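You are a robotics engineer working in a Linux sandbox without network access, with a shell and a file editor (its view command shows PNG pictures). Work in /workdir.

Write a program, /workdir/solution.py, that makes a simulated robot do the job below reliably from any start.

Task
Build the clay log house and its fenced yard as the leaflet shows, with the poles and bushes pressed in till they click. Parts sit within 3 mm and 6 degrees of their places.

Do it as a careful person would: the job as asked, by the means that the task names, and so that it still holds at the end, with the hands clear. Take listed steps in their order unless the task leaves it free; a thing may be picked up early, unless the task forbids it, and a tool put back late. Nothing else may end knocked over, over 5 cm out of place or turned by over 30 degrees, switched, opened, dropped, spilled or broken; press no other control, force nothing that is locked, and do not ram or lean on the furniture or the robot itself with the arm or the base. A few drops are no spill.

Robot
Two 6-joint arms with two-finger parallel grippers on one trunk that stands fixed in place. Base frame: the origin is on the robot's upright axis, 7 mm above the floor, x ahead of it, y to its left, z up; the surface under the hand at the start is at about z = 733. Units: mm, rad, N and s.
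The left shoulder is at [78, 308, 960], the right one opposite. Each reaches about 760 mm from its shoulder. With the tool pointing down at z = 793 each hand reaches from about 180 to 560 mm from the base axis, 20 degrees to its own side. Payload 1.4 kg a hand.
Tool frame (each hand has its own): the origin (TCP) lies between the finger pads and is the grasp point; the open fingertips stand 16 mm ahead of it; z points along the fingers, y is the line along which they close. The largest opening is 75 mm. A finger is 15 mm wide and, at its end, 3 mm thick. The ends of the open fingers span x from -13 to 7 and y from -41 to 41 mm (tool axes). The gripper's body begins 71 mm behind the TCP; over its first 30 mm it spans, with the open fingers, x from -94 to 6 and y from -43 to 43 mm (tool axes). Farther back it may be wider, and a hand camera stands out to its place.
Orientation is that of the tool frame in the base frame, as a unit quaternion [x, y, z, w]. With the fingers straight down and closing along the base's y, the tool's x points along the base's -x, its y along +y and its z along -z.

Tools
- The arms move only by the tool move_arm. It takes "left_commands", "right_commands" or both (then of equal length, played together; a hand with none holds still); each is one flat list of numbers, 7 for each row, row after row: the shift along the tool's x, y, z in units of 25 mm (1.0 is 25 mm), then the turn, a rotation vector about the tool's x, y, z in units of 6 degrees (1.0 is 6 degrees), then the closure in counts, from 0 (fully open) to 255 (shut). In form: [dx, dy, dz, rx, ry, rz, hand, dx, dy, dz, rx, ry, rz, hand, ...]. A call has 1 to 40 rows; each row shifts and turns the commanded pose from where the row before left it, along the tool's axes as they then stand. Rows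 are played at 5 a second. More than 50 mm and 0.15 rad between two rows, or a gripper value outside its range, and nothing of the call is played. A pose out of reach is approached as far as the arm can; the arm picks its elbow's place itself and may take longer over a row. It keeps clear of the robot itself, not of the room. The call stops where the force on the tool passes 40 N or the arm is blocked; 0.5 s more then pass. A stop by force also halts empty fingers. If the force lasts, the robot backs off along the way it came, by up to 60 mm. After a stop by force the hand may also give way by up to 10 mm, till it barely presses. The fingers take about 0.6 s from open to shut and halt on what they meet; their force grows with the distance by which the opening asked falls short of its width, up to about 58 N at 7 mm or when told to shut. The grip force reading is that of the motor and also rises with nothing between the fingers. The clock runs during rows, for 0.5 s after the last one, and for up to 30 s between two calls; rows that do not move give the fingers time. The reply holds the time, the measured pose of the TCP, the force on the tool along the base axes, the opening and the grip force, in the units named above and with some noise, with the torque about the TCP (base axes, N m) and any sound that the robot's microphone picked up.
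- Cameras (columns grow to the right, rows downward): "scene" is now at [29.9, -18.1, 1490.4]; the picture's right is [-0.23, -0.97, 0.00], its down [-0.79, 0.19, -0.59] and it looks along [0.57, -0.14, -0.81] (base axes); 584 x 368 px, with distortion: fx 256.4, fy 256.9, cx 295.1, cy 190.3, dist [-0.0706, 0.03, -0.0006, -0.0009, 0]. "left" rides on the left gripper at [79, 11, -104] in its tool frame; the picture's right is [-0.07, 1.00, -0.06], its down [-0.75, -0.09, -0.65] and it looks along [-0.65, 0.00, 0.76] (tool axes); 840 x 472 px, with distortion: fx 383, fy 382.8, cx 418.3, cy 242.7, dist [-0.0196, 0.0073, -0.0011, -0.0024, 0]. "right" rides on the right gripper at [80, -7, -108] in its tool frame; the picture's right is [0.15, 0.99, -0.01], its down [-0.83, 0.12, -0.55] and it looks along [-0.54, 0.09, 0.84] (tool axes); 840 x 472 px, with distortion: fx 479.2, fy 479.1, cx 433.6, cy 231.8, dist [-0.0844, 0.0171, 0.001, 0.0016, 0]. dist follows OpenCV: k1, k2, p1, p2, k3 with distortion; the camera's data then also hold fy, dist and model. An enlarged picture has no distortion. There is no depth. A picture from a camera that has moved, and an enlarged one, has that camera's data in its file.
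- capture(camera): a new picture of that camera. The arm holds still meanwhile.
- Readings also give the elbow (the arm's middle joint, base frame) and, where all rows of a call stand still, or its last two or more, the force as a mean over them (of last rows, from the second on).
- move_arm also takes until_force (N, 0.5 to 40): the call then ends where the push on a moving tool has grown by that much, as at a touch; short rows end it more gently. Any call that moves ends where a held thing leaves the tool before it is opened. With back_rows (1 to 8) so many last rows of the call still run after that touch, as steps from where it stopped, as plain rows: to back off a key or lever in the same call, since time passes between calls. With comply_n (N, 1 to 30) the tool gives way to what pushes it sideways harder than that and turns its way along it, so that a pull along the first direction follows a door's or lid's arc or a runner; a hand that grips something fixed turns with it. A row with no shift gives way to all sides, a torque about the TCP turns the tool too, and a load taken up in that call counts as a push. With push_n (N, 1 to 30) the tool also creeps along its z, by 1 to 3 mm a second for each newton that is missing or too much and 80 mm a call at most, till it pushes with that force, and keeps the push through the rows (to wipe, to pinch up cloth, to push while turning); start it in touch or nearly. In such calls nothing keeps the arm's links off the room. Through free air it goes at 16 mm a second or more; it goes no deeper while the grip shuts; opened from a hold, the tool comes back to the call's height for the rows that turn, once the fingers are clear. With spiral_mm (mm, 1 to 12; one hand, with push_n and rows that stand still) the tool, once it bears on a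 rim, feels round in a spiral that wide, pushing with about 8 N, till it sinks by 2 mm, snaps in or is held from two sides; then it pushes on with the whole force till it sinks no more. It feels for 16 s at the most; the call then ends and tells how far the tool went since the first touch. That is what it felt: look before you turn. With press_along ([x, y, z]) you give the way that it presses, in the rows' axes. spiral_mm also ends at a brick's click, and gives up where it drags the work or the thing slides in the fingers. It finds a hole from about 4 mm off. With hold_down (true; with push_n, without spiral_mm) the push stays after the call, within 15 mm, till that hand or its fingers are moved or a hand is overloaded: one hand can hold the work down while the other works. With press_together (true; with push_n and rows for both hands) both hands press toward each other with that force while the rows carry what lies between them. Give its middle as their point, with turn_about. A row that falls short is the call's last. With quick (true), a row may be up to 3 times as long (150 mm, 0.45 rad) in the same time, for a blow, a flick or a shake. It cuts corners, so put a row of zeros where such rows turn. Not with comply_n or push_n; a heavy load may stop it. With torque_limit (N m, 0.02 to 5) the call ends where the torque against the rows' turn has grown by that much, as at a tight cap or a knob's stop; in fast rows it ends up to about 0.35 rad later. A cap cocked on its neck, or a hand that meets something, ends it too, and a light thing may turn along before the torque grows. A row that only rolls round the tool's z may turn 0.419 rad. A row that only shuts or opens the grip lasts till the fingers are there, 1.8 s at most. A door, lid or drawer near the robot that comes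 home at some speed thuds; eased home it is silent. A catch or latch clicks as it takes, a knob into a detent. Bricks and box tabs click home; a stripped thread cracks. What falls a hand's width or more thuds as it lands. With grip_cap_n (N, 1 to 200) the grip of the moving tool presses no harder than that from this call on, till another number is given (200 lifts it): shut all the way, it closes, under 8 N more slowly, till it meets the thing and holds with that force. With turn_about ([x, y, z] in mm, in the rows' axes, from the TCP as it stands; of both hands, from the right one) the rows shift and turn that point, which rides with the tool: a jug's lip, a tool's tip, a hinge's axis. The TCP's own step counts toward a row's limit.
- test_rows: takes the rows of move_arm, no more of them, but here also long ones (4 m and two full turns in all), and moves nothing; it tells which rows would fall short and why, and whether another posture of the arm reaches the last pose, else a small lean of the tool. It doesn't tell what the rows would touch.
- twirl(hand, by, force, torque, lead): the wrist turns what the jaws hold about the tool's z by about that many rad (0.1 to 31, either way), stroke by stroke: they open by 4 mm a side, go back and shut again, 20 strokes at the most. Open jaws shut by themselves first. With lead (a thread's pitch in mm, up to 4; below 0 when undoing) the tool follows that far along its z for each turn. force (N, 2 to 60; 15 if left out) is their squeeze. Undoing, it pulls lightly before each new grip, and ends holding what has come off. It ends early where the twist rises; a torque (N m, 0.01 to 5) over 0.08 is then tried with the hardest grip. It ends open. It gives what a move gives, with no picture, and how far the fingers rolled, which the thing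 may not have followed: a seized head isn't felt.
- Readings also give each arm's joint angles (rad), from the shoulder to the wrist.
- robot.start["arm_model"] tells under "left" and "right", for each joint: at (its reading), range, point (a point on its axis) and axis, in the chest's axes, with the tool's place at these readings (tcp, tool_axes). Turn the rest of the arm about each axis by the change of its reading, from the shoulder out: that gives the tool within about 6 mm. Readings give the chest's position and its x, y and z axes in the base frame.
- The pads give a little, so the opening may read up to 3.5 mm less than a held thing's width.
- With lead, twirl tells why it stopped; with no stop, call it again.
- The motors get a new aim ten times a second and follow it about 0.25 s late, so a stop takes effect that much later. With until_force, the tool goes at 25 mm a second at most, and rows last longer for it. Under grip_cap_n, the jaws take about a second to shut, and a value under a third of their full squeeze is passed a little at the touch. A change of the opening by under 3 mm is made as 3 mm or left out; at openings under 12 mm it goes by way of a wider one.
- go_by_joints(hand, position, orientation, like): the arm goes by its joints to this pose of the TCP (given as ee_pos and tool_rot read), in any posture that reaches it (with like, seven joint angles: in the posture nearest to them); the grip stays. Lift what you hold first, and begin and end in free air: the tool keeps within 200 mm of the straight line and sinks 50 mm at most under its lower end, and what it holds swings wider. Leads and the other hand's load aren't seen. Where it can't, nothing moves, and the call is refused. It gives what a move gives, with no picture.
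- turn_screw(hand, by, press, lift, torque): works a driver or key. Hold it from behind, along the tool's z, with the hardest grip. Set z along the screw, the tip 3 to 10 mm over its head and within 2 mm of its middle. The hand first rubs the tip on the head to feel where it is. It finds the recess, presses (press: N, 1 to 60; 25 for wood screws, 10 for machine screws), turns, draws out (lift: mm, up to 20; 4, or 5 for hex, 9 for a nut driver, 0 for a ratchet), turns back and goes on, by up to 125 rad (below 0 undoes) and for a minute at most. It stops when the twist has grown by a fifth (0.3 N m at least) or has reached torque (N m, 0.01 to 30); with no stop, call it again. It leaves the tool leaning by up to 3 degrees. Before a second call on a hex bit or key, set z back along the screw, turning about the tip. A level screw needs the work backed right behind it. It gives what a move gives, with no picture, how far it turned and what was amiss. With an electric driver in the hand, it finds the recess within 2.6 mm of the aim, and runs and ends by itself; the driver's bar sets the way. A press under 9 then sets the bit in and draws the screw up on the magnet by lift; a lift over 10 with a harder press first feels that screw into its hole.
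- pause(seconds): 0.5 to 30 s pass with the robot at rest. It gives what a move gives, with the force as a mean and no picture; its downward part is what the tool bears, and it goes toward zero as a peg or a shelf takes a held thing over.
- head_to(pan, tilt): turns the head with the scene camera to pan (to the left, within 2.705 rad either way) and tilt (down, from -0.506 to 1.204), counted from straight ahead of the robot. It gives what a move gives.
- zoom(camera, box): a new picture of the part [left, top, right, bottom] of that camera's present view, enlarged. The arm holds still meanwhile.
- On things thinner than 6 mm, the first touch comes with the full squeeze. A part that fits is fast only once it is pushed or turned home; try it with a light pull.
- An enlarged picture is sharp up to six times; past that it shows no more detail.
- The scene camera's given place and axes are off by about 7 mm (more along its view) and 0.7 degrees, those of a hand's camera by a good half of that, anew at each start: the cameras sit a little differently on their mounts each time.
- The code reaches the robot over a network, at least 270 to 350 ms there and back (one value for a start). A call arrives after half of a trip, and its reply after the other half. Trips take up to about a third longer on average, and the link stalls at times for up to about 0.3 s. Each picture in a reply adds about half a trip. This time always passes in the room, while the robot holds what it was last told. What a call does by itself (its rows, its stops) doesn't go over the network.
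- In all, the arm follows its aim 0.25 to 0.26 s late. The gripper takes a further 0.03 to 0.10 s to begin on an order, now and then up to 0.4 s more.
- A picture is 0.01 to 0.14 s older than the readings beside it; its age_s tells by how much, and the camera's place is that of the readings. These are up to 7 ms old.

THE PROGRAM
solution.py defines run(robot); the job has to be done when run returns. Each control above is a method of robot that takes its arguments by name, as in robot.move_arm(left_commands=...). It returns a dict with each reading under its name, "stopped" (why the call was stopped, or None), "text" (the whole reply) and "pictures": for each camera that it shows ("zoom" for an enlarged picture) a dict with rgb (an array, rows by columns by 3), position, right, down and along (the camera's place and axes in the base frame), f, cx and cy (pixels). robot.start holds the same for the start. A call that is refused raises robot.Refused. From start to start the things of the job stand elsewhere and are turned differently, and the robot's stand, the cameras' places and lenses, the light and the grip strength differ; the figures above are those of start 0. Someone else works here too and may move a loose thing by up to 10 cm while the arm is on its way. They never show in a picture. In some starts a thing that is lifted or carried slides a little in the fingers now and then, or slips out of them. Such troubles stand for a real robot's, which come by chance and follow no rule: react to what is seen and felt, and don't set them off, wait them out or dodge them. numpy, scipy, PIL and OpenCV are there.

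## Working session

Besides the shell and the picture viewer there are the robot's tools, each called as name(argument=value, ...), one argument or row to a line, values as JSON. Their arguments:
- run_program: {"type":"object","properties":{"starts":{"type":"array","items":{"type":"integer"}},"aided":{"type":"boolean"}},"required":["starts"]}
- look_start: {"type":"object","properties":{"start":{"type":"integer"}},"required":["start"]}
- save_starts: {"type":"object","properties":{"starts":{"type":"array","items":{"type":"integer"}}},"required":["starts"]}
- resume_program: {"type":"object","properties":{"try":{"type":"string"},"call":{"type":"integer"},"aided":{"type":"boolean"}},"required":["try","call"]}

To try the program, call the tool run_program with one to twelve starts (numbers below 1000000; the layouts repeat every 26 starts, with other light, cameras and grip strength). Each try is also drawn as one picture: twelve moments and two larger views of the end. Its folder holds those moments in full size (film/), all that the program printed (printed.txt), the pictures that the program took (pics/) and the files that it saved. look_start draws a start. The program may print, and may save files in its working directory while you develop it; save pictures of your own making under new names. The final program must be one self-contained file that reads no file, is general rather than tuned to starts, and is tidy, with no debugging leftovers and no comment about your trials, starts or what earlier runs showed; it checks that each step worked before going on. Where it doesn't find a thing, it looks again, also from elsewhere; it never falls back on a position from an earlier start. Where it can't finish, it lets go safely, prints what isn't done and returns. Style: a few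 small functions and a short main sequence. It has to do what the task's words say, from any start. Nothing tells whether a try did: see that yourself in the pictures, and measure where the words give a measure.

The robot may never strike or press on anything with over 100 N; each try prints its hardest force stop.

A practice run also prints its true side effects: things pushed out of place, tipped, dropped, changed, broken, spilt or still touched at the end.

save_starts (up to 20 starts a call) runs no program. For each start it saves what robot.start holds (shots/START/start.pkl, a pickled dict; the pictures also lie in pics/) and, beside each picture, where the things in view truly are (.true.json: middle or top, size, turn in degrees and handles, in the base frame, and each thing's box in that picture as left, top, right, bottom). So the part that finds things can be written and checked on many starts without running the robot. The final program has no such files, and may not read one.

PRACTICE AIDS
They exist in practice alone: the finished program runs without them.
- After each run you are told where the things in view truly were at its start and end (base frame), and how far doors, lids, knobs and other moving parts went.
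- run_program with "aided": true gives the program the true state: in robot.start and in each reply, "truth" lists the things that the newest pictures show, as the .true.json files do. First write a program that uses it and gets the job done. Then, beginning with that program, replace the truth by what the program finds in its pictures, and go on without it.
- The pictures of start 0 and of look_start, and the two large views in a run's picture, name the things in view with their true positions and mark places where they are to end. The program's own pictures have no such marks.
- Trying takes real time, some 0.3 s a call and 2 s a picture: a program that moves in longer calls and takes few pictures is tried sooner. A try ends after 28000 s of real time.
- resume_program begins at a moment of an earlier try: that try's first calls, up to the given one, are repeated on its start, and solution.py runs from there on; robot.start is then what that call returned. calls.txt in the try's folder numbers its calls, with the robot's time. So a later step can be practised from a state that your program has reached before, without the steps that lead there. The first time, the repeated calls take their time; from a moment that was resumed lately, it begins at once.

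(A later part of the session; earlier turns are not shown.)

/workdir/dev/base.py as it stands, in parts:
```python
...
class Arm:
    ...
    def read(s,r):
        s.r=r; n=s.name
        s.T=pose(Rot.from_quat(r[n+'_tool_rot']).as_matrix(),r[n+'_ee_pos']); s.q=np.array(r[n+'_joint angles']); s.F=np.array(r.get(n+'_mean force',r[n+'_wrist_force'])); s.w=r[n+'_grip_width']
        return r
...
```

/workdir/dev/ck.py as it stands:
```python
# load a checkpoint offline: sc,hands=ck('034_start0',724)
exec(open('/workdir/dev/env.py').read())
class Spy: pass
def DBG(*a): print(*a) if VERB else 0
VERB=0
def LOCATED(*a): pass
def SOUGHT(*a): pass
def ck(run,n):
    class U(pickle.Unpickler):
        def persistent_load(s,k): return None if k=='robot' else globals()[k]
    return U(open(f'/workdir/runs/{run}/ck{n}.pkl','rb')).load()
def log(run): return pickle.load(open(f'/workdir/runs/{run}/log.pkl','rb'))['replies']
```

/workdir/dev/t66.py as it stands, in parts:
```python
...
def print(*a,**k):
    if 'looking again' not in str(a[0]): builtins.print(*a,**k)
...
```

View /workdir/v/a.png

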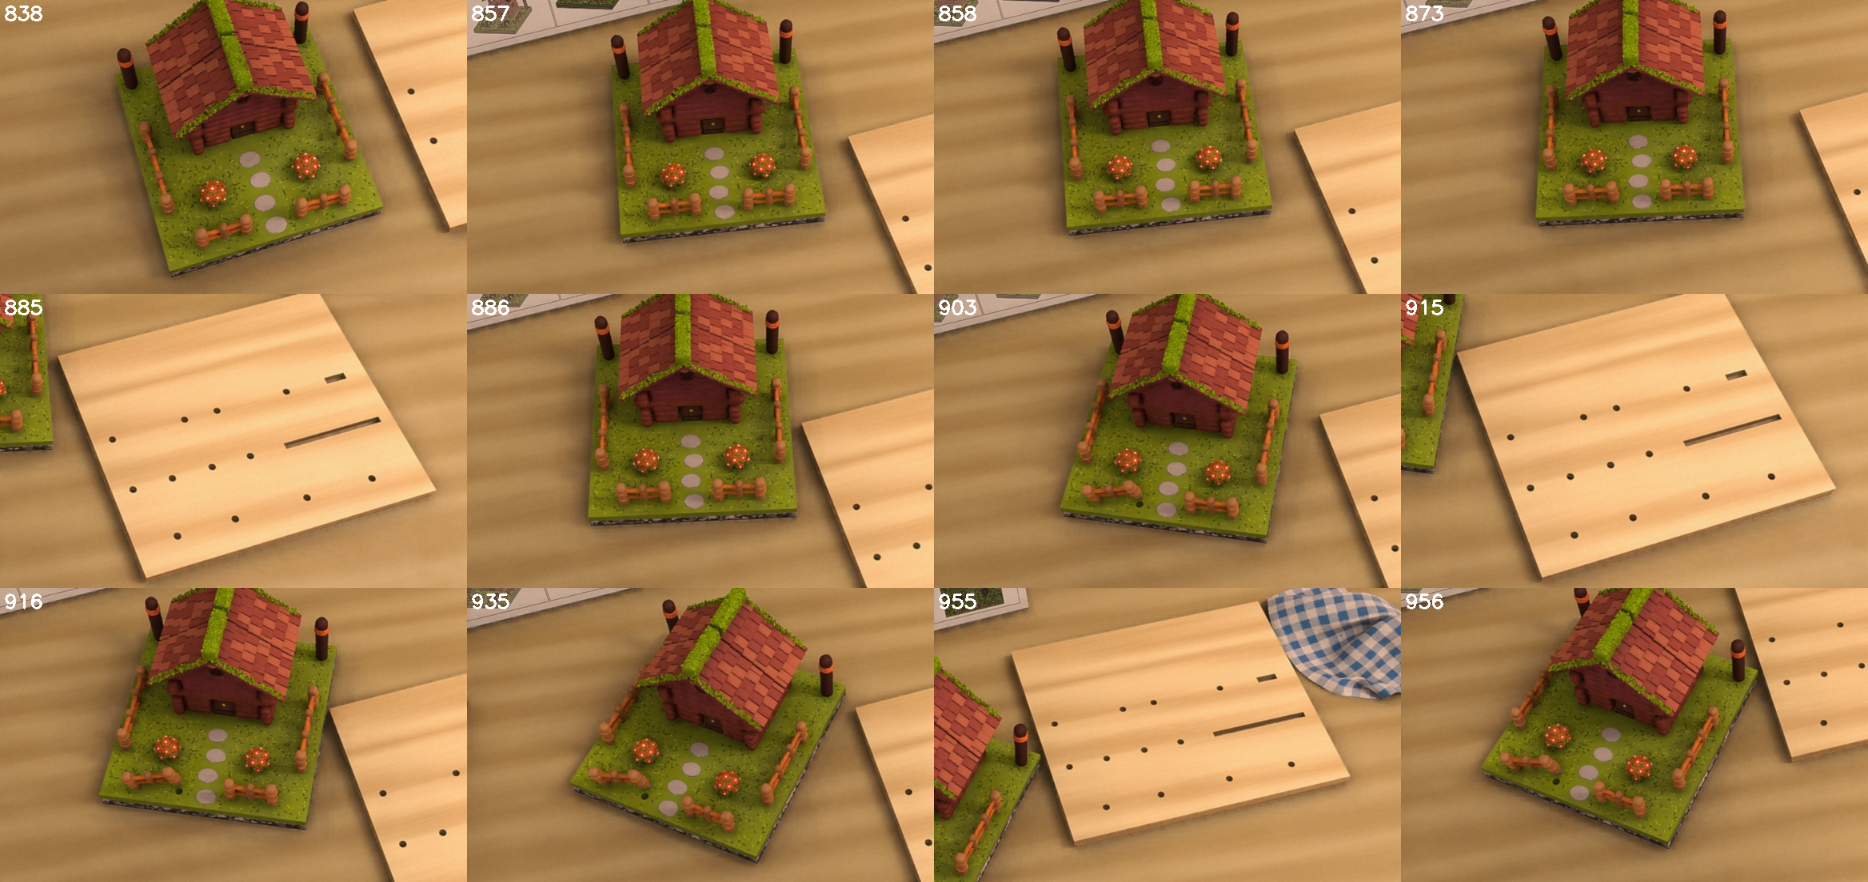

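```bash
cd /workdir && cat dev/mock.py; cat > dev/t75.py <<'EOF'
exec(open('/workdir/dev/ck.py').read())
for s in range(20,26):
    n=sorted(int(f.split('ck')[-1][:-4]) for f in glob.glob(f'runs/051_start{s}/ck*.pkl'))[0]; sc,h=ck(f'051_start{s}',n); v=sc.plan
    pickle.dump(dict(lawn=sc.lawn.pose,parts=[dict(kind=p.kind,pose=p.pose) for p in sc.parts],racks=[dict(kind=p.kind,pose=p.pose) for p in sc.racks],wall=sc.fixtures[-1].pose,paper=sc.paper,plan=dict(rgb=v.rgb,lens=v.lens,pose=v.pose)),open(f'dev/sc{s}.pkl','wb'))
    print(s,n,len(sc.parts))
ims=[cv2.resize(cv2.imread(sorted(glob.glob(f'runs/051_start{s}/s6?.jpg'))[0])[60:720,100:1500],None,fx=.68,fy=.68,interpolation=cv2.INTER_AREA) for s in range(20,26)]
cv2.imwrite('v/a.png',np.vstack([np.hstack(ims[k:k+2]) for k in (0,2,4)]))
EOF
python3 dev/t75.py; ls shots
```

```text
exec(open('/workdir/dev/env.py').read())
import traceback
OUT=[]
def DBG(*a):
    if a[0]=='===== pass': OUT.append('pass:'+a[1])
    if a[0]=='===== push': OUT.append(f'push:{a[1][:4]}{a[2].astype(int).tolist()}'.replace(' ',''))
    elif a[0]=='===== drag': OUT.append(f'{a[1][:4]}/{a[4][:3]}{a[5].astype(int).tolist()}'.replace(' ',''))
def SOUND(r): return ''
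def CKPT(*a): pass
def LOCATED(*a): pass
def TROUBLE(t): OUT.append('TROUBLE '+str(t))
NC=Counter(); RESUME=1; TRIES=3; STATE={}
def _jump(self,angles):
    NC['jump']+=1
    if ((angles<JOINT_LOW)|(angles>JOINT_HIGH)).any(): print('LIMIT',angles)
    self.read=self.command=self.forward(angles)
def _play(self,path,**o):
    NC['play']+=1; NC['rows']+=len(path); self.read=self.command=self.forward(path[-1]); self.width=max(self.opening,getattr(self,'want',0)); self.clicks=1
def _look(self,point,radius):
    NC['look']+=1; return View(np.zeros((475,840,3),np.uint8),self.lens,self.pose@self.mount)
Arm.jump=_jump; Arm.play=_play; Arm.look=_look; Arm.straining=lambda s,a,f:np.zeros(6); LAG=LAG*0+1e-6
_g=Hand.grasp
def g(self,thing,grip,*a): self.want=grip.width; return _g(self,thing,grip,*a)
Hand.grasp=g
_ld=Hand.lay_down
def ld(self,pose): OUT.append(f'lay:{self.load.kind[:5]}{pose[:2,3].astype(int).tolist()}'.replace(' ','')); _ld(self,pose); self.scene.parts[-1].known=1
Hand.lay_down=ld
def located(views,part,*a):
    if part.kind=='bush' and len(views)>1 and not hasattr(part,'known'): part.known=1; return 1,Thing('bush',shift(*(part.pose@BALL_MIDDLE)[:3,3]-(0,0,12))@turn('z',RS.uniform(0,360))@ball_lying())
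    return 1,Thing(part.kind,part.pose)
Scene.survey=lambda s,*a:None
def look_again(*a): pass
Scene.track=lambda s,b:None
def mock(s):
    global RS; RS=np.random.RandomState(s)
    sc=mkscene(s); hands=sc.hands=mkarms(s); sc.lawn.seen_in=lambda v:sc.lawn.pose; sc.homes={r.kind:r.pose for r in sc.racks+[sc.lawn]}
    for h,o in zip(hands,hands[::-1]): h.rise(); h.scene,h.other=sc,o
    return sc,hands
def fast():
    def tr(self,*goals): self.read=self.command=goals[0]
    Hand.travel=tr
    def ex(self,part,grip):
        self.scene.latest=part
        if part.kind=='bush' and not hasattr(part,'known'): part.known=1; part.pose=shift(*(part.pose@BALL_MIDDLE)[:3,3]-(0,0,12))@turn('z',RS.uniform(0,360))@ball_lying()
    Hand.examine=ex
    Fitting.insert=lambda s:s.hand.travel(s.hand.holding(s.seat)); Fitting.release=lambda s:s.hand.let_go()
20 64 20
21 114 20
22 64 19
23 64 20
24 64 20
25 64 20
0
1
10
11
12
13
14
15
16
17
18
19
2
26
27
28
29
3
30
31
32
33
34
35
36
37
4
5
52
53
6
60
62
7
78
79
8
86
88
9Traceback (most recent call last):
  File "/workdir/dev/t75.py", line 6, in <module>
    ims=[cv2.resize(cv2.imread(sorted(glob.glob(f'runs/051_start{s}/s6?.jpg'))[0])[60:720,100:1500],None,fx=.68,fy=.68,interpolation=cv2.INTER_AREA) for s in range(20,26)]
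                               ~~~~~~~~~~~~~~~~~~~~~~~~~~~~~~~~~~~~~~~~~~~~~~~^^^
IndexError: list index out of range
```

View /workdir/v/a.png

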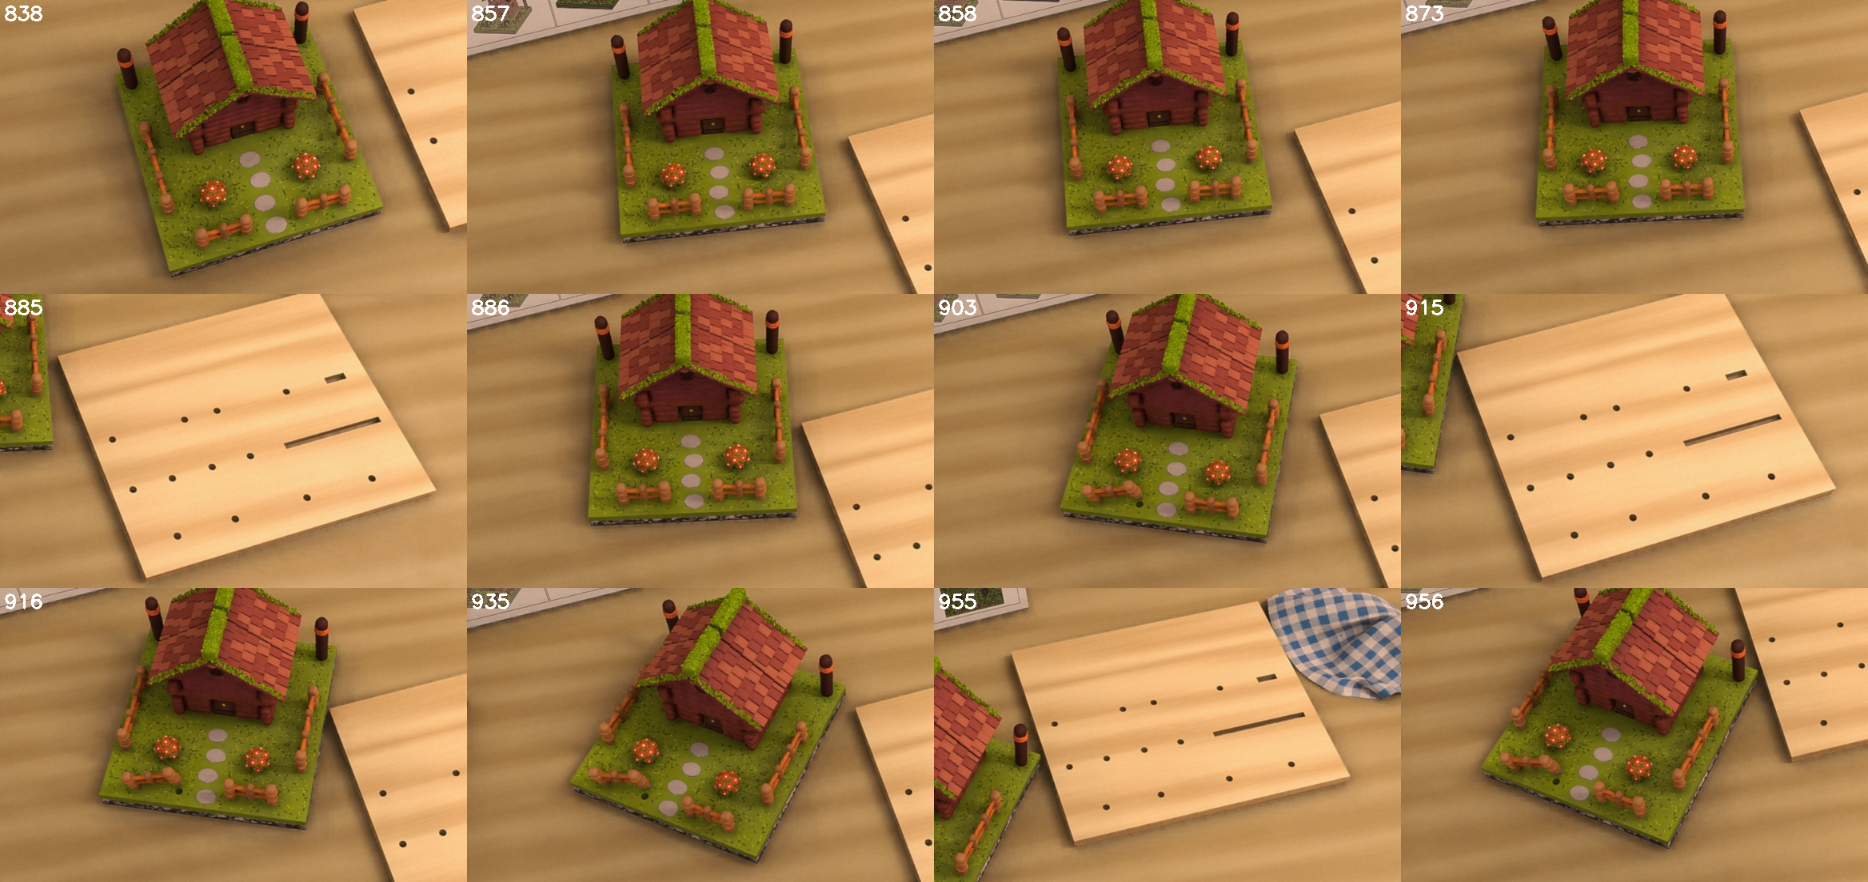

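```bash
cd /workdir && wc -l src/*.py && cat src/k_main.py
```

```text
    85 src/a_geometry.py
   181 src/b_parts.py
   250 src/c_views.py
   162 src/d_outlines.py
   285 src/e_arm.py
   289 src/f_survey.py
   397 src/g_plans.py
   318 src/h_hands.py
   143 src/i_fitting.py
   194 src/j_boards.py
   206 src/k_main.py
  2510 total

# ---------------------------------------------------------------- the job

def ways_on(scene, hands, part, seats):
    """Holds by which a part that cannot go straight to its seat is laid down more handily, freed or passed on."""
    obstacles, holds = Obstacles(scene.things, part), takings(hands, scene.things, part)
    onward = carried(all_holds(hands, part), seats, obstacles)
    if part.kind in (STANDING if scene.setbacks > 1 else LYING) and holds and onward:
        yield way_to_rest(holds, resting_places(scene, part, []), obstacles, onward)
    for tilt in range(51, int(np.degrees(np.arccos(0.999 * part.pose[2, 2]))) - 25, 20) if part.kind == 'bush' else ():
        places = resting_places(scene, part, [], ball_lying(tilt))
        yield way_to_rest(takings(hands, scene.things, part, any_grips), places, obstacles)
    hemmed_in = not takings(hands, scene.things, part, any_grips, 3)
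    for other in scene.parts:
        if other is not part and other.kind in (STANDING if hemmed_in else LYING) and norm(other.middle - part.middle) < 130:
            rest = [thing for thing in scene.things if thing is not other]
            freed = takings(hands, rest, part, any_grips) if hemmed_in else moves(hands, rest, [part], seats)
            yield freed and way_aside(scene, hands, other, [footprint([part], margin=60)])


def next_move(scene, hands, kind, seats):
    """The hold by which to take the next part, strays on the lawn first; it has no pose if it has to be changed."""
    parts = scene.riders(scene.lawn) or [part for part in scene.parts if part.kind == kind]
    wanted = [part for part in parts if part.kind == kind]
    if not parts:
        raise Lost(f'no {kind} is in sight')
    for hold in chain(moves(hands, scene.things, wanted, seats), *(ways_on(scene, hands, part, seats) for part in wanted)):
        if hold:
            return hold
    for give, part in product((0, 3, 6), parts):
        holds, scene.latest = takings(hands, scene.things, part, any_grips, give), part
        passing = part in wanted and way_across(hands, holds, seats, Obstacles(scene.things, part))
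        if passing or holds and (part not in wanted or part.pose[2, 2] < 0.9 or scene.setbacks > 5):
            return (passing or holds)[0]._replace(pose=None)
    raise Stuck(f'no {kind} can be brought to its place')


def hand_over(scene, giver, hold):
    DBG('===== pass', giver.name, untwist(hold.pose))
    giver.error = np.eye(4)
    hold.arm.park()
    giver.travel(giver.holding(hold.pose))
    part = scene.latest = giver.held
    scene.parts.append(part)
    try:
        hold.arm.examine(part, hold.grip)
        hold.arm.take(part, hold.grip, giver)
    finally:
        scene.parts = [other for other in scene.parts if other is not part]


def resting_hold(scene, hand, seats=()):
    """A way to lay down what a hand holds: upright, flat, or else as it hangs; best where it can be passed on to a seat."""
    kind, obstacles = hand.load.kind, Obstacles(scene.things)
    rests = [pose for rest in attitudes(kind, FALLEN[kind], 360) for pose in turns_of(kind, rest)]
    flat, hanging = min(rests, key=lambda rest: (rest @ hand.true_grip.pose)[2, 2]), grounded(kind, DOWN @ hand.load.pose)
    onward = [hold for hold in all_holds(scene.hands, hand.held, any_grips) if seats and hold.grip.cost < 5
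              and from_above(flat @ hold.grip.pose) and way_across(scene.hands, [hold], seats, obstacles)]
    for attitude, further in [(None, [])] * (kind in STANDING) + [(flat, onward), (flat, []), (hanging, [])]:
        if hold := way_to_rest([hand.hold], resting_places(scene, hand.held, [], attitude), obstacles, further):
            return hold
    raise Stuck(f'there is no room for the {kind}')


def onward_hold(scene, hands, kind, seats):
    """Passes what is held from hand to hand till it can be set into its seat; gives that hold, or one to lay it down."""
    for passes in range(4):
        giver, obstacles = next(hand for hand in hands if hand.load), Obstacles(scene.things)
        if giver.load.kind != kind:
            break
        if any(grip.pose is giver.grip.pose for grip in grips_for(kind)):
            for hold in carried([giver.hold], seats, obstacles):
                return hold
        if passes == 3 or not (passing := way_across(hands, [giver.hold], seats, obstacles)):
            break
        hand_over(scene, giver, passing[1])
    return resting_hold(scene, giver, seats * (giver.load.kind == kind))


def place_part(scene, hands, kind, place):
    for _ in range(5):
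        seats = turns_of(kind, scene.lawn.pose @ place)
        hold = None if any(hand.load for hand in hands) else fetch(lambda: next_move(scene, hands, kind, seats))
        if hold is None or hold.pose is None:
            hold = onward_hold(scene, hands, kind, seats)
        DBG('fetched', hold.part.kind, hold.arm.name, hold.cost)
        if any(hold.pose is seat for seat in seats):
            fitting = Fitting(hold.arm, hold.pose)
            fitting.insert()
            fitting.release()
            scene.built.append((kind, place))
            return
        hold.arm.lay_down(hold.pose)
    raise Stuck(f'the {kind} does not come to lie handily')


def withdraw(scene, hands, wanted=()):
    """Takes the hands out of the way; they keep only a part of a wanted kind."""
    for hand in sorted(hands, key=lambda hand: (bool(hand.load), hand.opening < 75)):
        if hand.load:
            hand.note(hand.robot.pause(seconds=1))
            if hand.width < hand.grip.width - 4:
                scene.latest, hand.load = hand.held, None
                scene.parts.append(scene.latest)
        if hand.load:
            hand.lift(shift(z=60) @ hand.pose)
            if hand.load.kind not in wanted:
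                hand.lay_down(resting_hold(scene, hand).pose)
        elif hand.opening < 75:
            hand.let_go()
        hand.give_way()


def look_again(scene, hands):
    """Looks for the part last dealt with, then over the whole table, and from the hands too for what is still missing."""
    kept = [part for part in scene.parts if part is scene.latest]
    scene.phantoms = [] if scene.missing else scene.phantoms[-2:]
    if kept and (scene.latest.misses > 1 or not nearer(hands, scene.latest).seek(scene.latest)):
        scene.phantoms.append(kept.pop())
    for hand in hands:
        hand.park()
    scene.survey(kept)
    for hand in hands:
        if scene.missing and not hand.load:
            spot = (430, -170 * hand.side, scene.height)
            hand.travel(*(hand.gazing(spot, 410, 25 * hand.side, dip) for dip in (57, 50)), hand.parked)
            plan = plan_of(hand.look(scene.lawn.middle, 1000), lambda point: hand.look(point, 150), scene.height)
            unseen = cv2.dilate(1 - plan.rgb.any(2).astype(np.uint8), np.ones((15, 15)))
            scene.gather(scene.balanced(plan), FALLEN, unseen | scene.paper, True)
            hand.park()


def persist(scene, hands, action, *details):
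    """Tries a step several times, and tells if it worked.

    After a trouble it withdraws the hands and looks anew; after the same one again, it also takes the part anew.
    """
    troubles = []
    for attempt in range(TRIES):
        try:
            scene.setbacks = attempt
            if attempt:
                withdraw(scene, hands, details[:troubles.count(troubles[-1]) % 2])
                look_again(scene, hands)
            if attempt and action is place_part:
                (bring_near if attempt % 2 else nudge)(scene, hands)
            action(scene, hands, *details)
            scene.margin, scene.phantoms = 15, []
            return True
        except Trouble as trouble:
            print(f'{trouble}; looking again')
            troubles.append(str(trouble))
            TROUBLE(trouble)
            CKPT(scene, hands)
            scene.margin = min(scene.margin + 10 * isinstance(trouble, Stuck), 45)
    with suppress(Trouble):
        withdraw(scene, hands)
    return False


def set_up(robot, hands, pan):
    """Raises and calibrates the arms, and looks over the table."""
    for hand in hands:
        hand.rise()
    head = Head(robot, pan)
    lawn = Lawn(head)
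    calibrate(hands, head, lawn)
    scene = Scene(head, hands, lawn)
    for hand, other in zip(hands, hands[::-1]):
        hand.scene, hand.other = scene, other
    scene.survey()
    scene.homes = {board.kind: board.pose for board in (lawn, *scene.racks)}
    return scene


def find_work(robot, hands):
    """Sets up, if need be again with the head turned otherwise; gives the scene or None."""
    for pan in (0, 0, 0.2, -0.2):
        try:
            return set_up(robot, hands, pan)
        except Trouble as trouble:
            print(f'{trouble}; looking again')
    return None


def run(robot):
    if RESUME: scene, hands = RESTORE(robot)
    else:
        hands = [Hand(robot, 'left'), Hand(robot, 'right')]
        scene = find_work(robot, hands)
    if scene is None:
        print('Nothing is built.')
        return
    STATE['scene'] = scene
    CKPT(scene, hands)
    if not scene.built:
        persist(scene, hands, bring_near)
    for kind, place in list(chain(*STEPS))[len(scene.built):]:
        CKPT(scene, hands)
        DBG('=====', kind)
        if not persist(scene, hands, place_part, kind, place):
            print('Not built:', ', '.join(KIT[len(scene.built):]))
            return
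    CKPT(scene, hands)
    if not persist(scene, hands, put_racks_back):
        print('The racks are not back in their places.')
```

```bash
cd /workdir && cat src/j_boards.py
```

```text
# ---------------------------------------------------------------- bringing things within reach

HANDLES = {  # what a board may be dragged by, and by how many mm off its middle the grip keeps it from turning
    'dowel': 12, 'pole': 12, 'short fence': 25, 'long fence': 25, **dict.fromkeys(('door', *WALLS), 70)}


def fetch(choose):
    """Takes a part by the hold that is chosen, and chosen again after a close look at it."""
    examined = []
    while True:
        hold = choose()
        if (hold.arm, hold.part) in examined:
            hold.arm.take(hold.part, hold.grip)
            return hold
        hold.arm.examine(hold.part, hold.grip)
        hold.part.pose = levelled(hold.part)
        examined.append((hold.arm, hold.part))


def way_aside(scene, hands, part, lanes, ghosts=()):
    """The easiest way to lay a part down outside these lanes, and clear of things that are yet to come, or None."""
    holds = takings(hands, scene.things, part)
    return holds and way_to_rest(holds, resting_places(scene, part, lanes), Obstacles([*scene.things, *ghosts], part))


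def on_table(scene, part):
    """Whether a part rests on the table, if only with one end."""
    feet = part.points[marks(part.kind)[:, 2] < 5]
    borne = feet[scene.support(feet) > scene.height, :2].astype(np.float32)
    if len(borne) in (0, len(feet)):
        return len(borne) == 0
    return cv2.pointPolygonTest(cv2.convexHull(borne), part.middle[:2], True) < -2 - 6 * (part.kind == 'bush')


def clear_lanes(scene, hands, shifts):
    """Takes away what lies in the way of the boards, or only half on one."""
    def choose():
        hold = way_aside(scene, hands, part, lanes, ghosts)
        if not hold:
            raise Stuck(f'the {part.kind} cannot be laid aside')
        return hold

    lanes = [footprint([board], [10 * unit(way), way], 25 if board is scene.lawn else 12) for board, way in shifts]
    ghosts = [Thing(thing.kind, shift(*way) @ thing.pose) for board, way in shifts for thing in scene.riders(board)]
    for part in list(scene.parts):
        if on_table(scene, part) and overlap(lanes[0], footprint([part])):
            DBG('===== aside', part.kind)
            try:
                hold = fetch(choose)
                hold.arm.lay_down(hold.pose)
            except Stuck as stuck:
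                print(stuck)


def best_pull(scene, hands, board, way):
    """The hold by which a board is dragged farthest on its way without turning much, and that stretch of the way."""
    things, options, radius = scene.things, [], norm(HALVES[board.kind]) / 1.8
    askew = (difference(scene.homes[board.kind], board.pose)[5] + 90) % 180 - 90
    for handle in things:
        inside = (abs(apply(inv(board.pose), handle.pose[:3, 3])) < (*HALVES[board.kind], RACK_TOP + 3)).all()
        if inside and handle.kind in HANDLES and handle.pose[2, 2] > 0.98:
            lever = np.cross(handle.pose[:3, 3] - board.pose[:3, 3], (*unit(way), 0))[2]
            rate = np.degrees(np.copysign(max(abs(lever) - HANDLES[handle.kind], 1), lever) / (radius ** 2 + lever ** 2))
            stretch = unit(way) * np.clip((askew + 13 * np.sign(rate)) / rate, 0, norm(way))
            holds = carried(all_holds(hands, handle), [handle.pose], Obstacles(things, handle))
            holds = carried(holds, [shift(*stretch) @ handle.pose], Obstacles(scene.fixtures)) * int(norm(stretch) > 12)
            options += [(norm(stretch) - 2 * hold.cost - abs(askew - rate * norm(stretch)), hold, stretch) for hold in holds]
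    if not options:
        raise Stuck(f'the {board.kind} cannot be dragged')
    return best_first(options)[0][1:]


def shove(hand, board, way):
    """Moves a board with the fingers that are on it, then looks where it has got to."""
    start = hand.pose
    hand.haul(way, *(11, 22) if board.kind == 'lawn' else (4, min(9 + 3 * hand.scene.setbacks, 18)))
    DBG('hauled', way, difference(hand.pose, start), hand.reply[hand.name + '_wrist_force'])
    hand.scene.move(board, shift(*(hand.pose - start)[:2, 3]) @ board.pose)
    hand.let_go()
    hand.park()
    hand.scene.track(board)


def drag(scene, hands, board, way):
    (_, hand, grip, handle, _), stretch = best_pull(scene, hands, board, way)
    DBG('===== drag', board.kind, way, hand.name, handle.kind, stretch)
    if board is scene.lawn:
        hand.other.give_way()
        hand.travel(backed(handle.pose @ grip.pose, 50))
        if not (hand.lawn_view(handle) or scene.setbacks or scene.built):
            raise Lost('the lawn is not where it was')
    else:
        hand.examine(handle, grip)
    hand.grasp(handle, grip)
    shove(hand, board, stretch)


def bring_near(scene, hands):
    """Drags the lawn and the racks till the arms reach all that they have to, and checks that by a look over the table."""
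    for count in range(12):
        if count and not arrangement(scene, hands):
            scene.survey()
        if not (shifts := arrangement(scene, hands)):
            return
        DBG('arrangement', [(board.kind, way.round()) for board, way in shifts])
        free = [hand for hand in hands if not hand.load]
        clear_lanes(scene, free, shifts)
        drag(scene, free, *shifts[0])
    scene.survey()


def pushings(scene, hands, thing, spot, way, beyond):
    """The holds in which shut fingers come down to a spot in a thing's frame and push it this way, among other things."""
    holds = [Hold(0, hand, Grip(fingers_at(spot, yaw, pitch), 0, 0, 0), thing, None)
             for hand, yaw, pitch in product(hands, (-135, -90, 90, 135, 180), PITCHES)]
    for gone, obstacles in ((0 * way, Obstacles(scene.things)), (14 * unit(way), Obstacles(scene.things, thing)),
                            (way, Obstacles(beyond, thing))):
        holds = carried(holds, [shift(*gone) @ thing.pose], obstacles, 50)
    return holds


def nudges(scene, hands, part):
    """Ways in which shut fingers may push a part to where it can be taken, or else nearer: cost, hold, way."""
    others, level = [thing for thing in scene.things if thing is not part], scene.support(part.middle)
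    for bearing, length in product(range(0, 360, 20), (25, 50)):
        course = shift(*part.middle[:2], level + 4) @ turn('z', bearing)
        way, points = length * course[:2, 0], apply(inv(course), part.points)
        moved = Thing(part.kind, shift(*way) @ part.pose)
        if scene.support(moved.middle) == level and Obstacles(others).gaps(moved.points + (0, 0, 8)).min() > 0:
            costs = [hold.cost for hold in takings(hands, others, moved, any_grips)]
            cost = min(costs + [norm(moved.middle - nearer(hands, part).shoulder)])
            for lean in (0, 20, 40):
                spot = inv(part.pose) @ course @ shift(points[abs(points[:, 1]) < 10, 0].min() - 16 - lean / 5)
                for hold in pushings(scene, hands, part, spot @ turn('y', lean), way + 14 * unit(way), others):
                    yield cost + hold.cost, hold, way


def nudge(scene, hands):
    """Pushes the part last dealt with to where it can be taken, if it is hemmed in or too far off."""
    part = scene.latest
    if part in scene.parts and not any(hand.load for hand in hands) and not takings(hands, scene.things, part, any_grips):
        for _, (_, hand, grip, *_), way in cheapest_first(nudges(scene, hands, part))[:1]:
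            DBG('===== nudge', part.kind, way)
            hand.lower(part.pose @ grip.pose, 0)
            hand.haul(way + 14 * unit(way), 1, 6)
            hand.let_go()
            part.pose = shift(*way) @ part.pose
            if not hand.seek(part):
                raise Lost(f'the {part.kind} is not where it was pushed')


def lane_is_free(scene, board, way):
    """Whether a board can go this way without meeting another, paper or cloth; each setback makes it less choosy."""
    margin = 10 * (board is not scene.lawn and not scene.setbacks)
    ground, lane = (footprint([board], [(0, 0), end], margin) for end in ((0, 0), way + 12 * unit(way)))
    others = {*scene.racks, *[scene.lawn] * (scene.setbacks < 2)} - {board}
    paper = sum(scene.paper_in(footprint([Thing(board.kind, pose)])) for pose in (board.pose, scene.homes[board.kind]))
    return (scene.paper_in(footprint([board], [(0, 0), way])) < paper + 300 + 500 * scene.setbacks
            and not any(overlap(lane, footprint([other]), ground) for other in others))


def pushes_home(scene, hands, board):
    """Ways in which shut fingers may push a board by an edge toward where it lay: cost, hold, way."""
    miss = untwist(inv(board.pose) @ scene.homes[board.kind])
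    beyond = scene.fixtures + scene.racks if board is scene.lawn else scene.things
    for (axis, half), share in product(zip(np.eye(3), HALVES[board.kind]), (1, 0.7, 0.4)):
        way, inward = share * board.pose[:2, :3] @ (axis * miss[:3]).clip(-150, 150), axis * np.sign(miss[:3])
        if norm(way) > 14 and lane_is_free(scene, board, way):
            aside = np.clip(((miss[5] + 90) % 180 - 90) * 100 / (norm(way) + 30), -half / 3, half / 3)
            spot = shift(*-inward * (half + 16)) @ turn('z', heading(inward)) @ shift(0, -aside, scene.height + 4 - board.pose[2, 3])
            for hold in pushings(scene, hands, board, spot, way, beyond):
                yield hold.cost - norm(way), hold, way + 10 * unit(way)


def put_racks_back(scene, hands):
    """Pushes the racks to where they lay; the lawn is moved back only while it is in their way."""
    for _ in range(20):
        astray = [rack for rack in scene.racks if norm((scene.homes[rack.kind] - rack.pose)[:2, 3]) > 32]
        DBG('===== back', [(rack.kind, difference(scene.homes[rack.kind], rack.pose).round()) for rack in astray])
        if not astray:
            return
        pushes = (cheapest_first(chain(*(pushes_home(scene, hands, rack) for rack in astray)))
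                  or cheapest_first(pushes_home(scene, hands, scene.lawn)))
        if pushes:
            _, (_, hand, grip, board, _), way = pushes[0]
            DBG('===== push', board.kind, way)
            hand.lower(board.pose @ grip.pose, 0)
            shove(hand, board, way)
            scene.track(scene.lawn)
        else:
            drag(scene, hands, scene.lawn, 50 * unit((scene.homes['lawn'] - scene.lawn.pose)[:2, 3]))
    raise Stuck('the racks are not back in their places')
```

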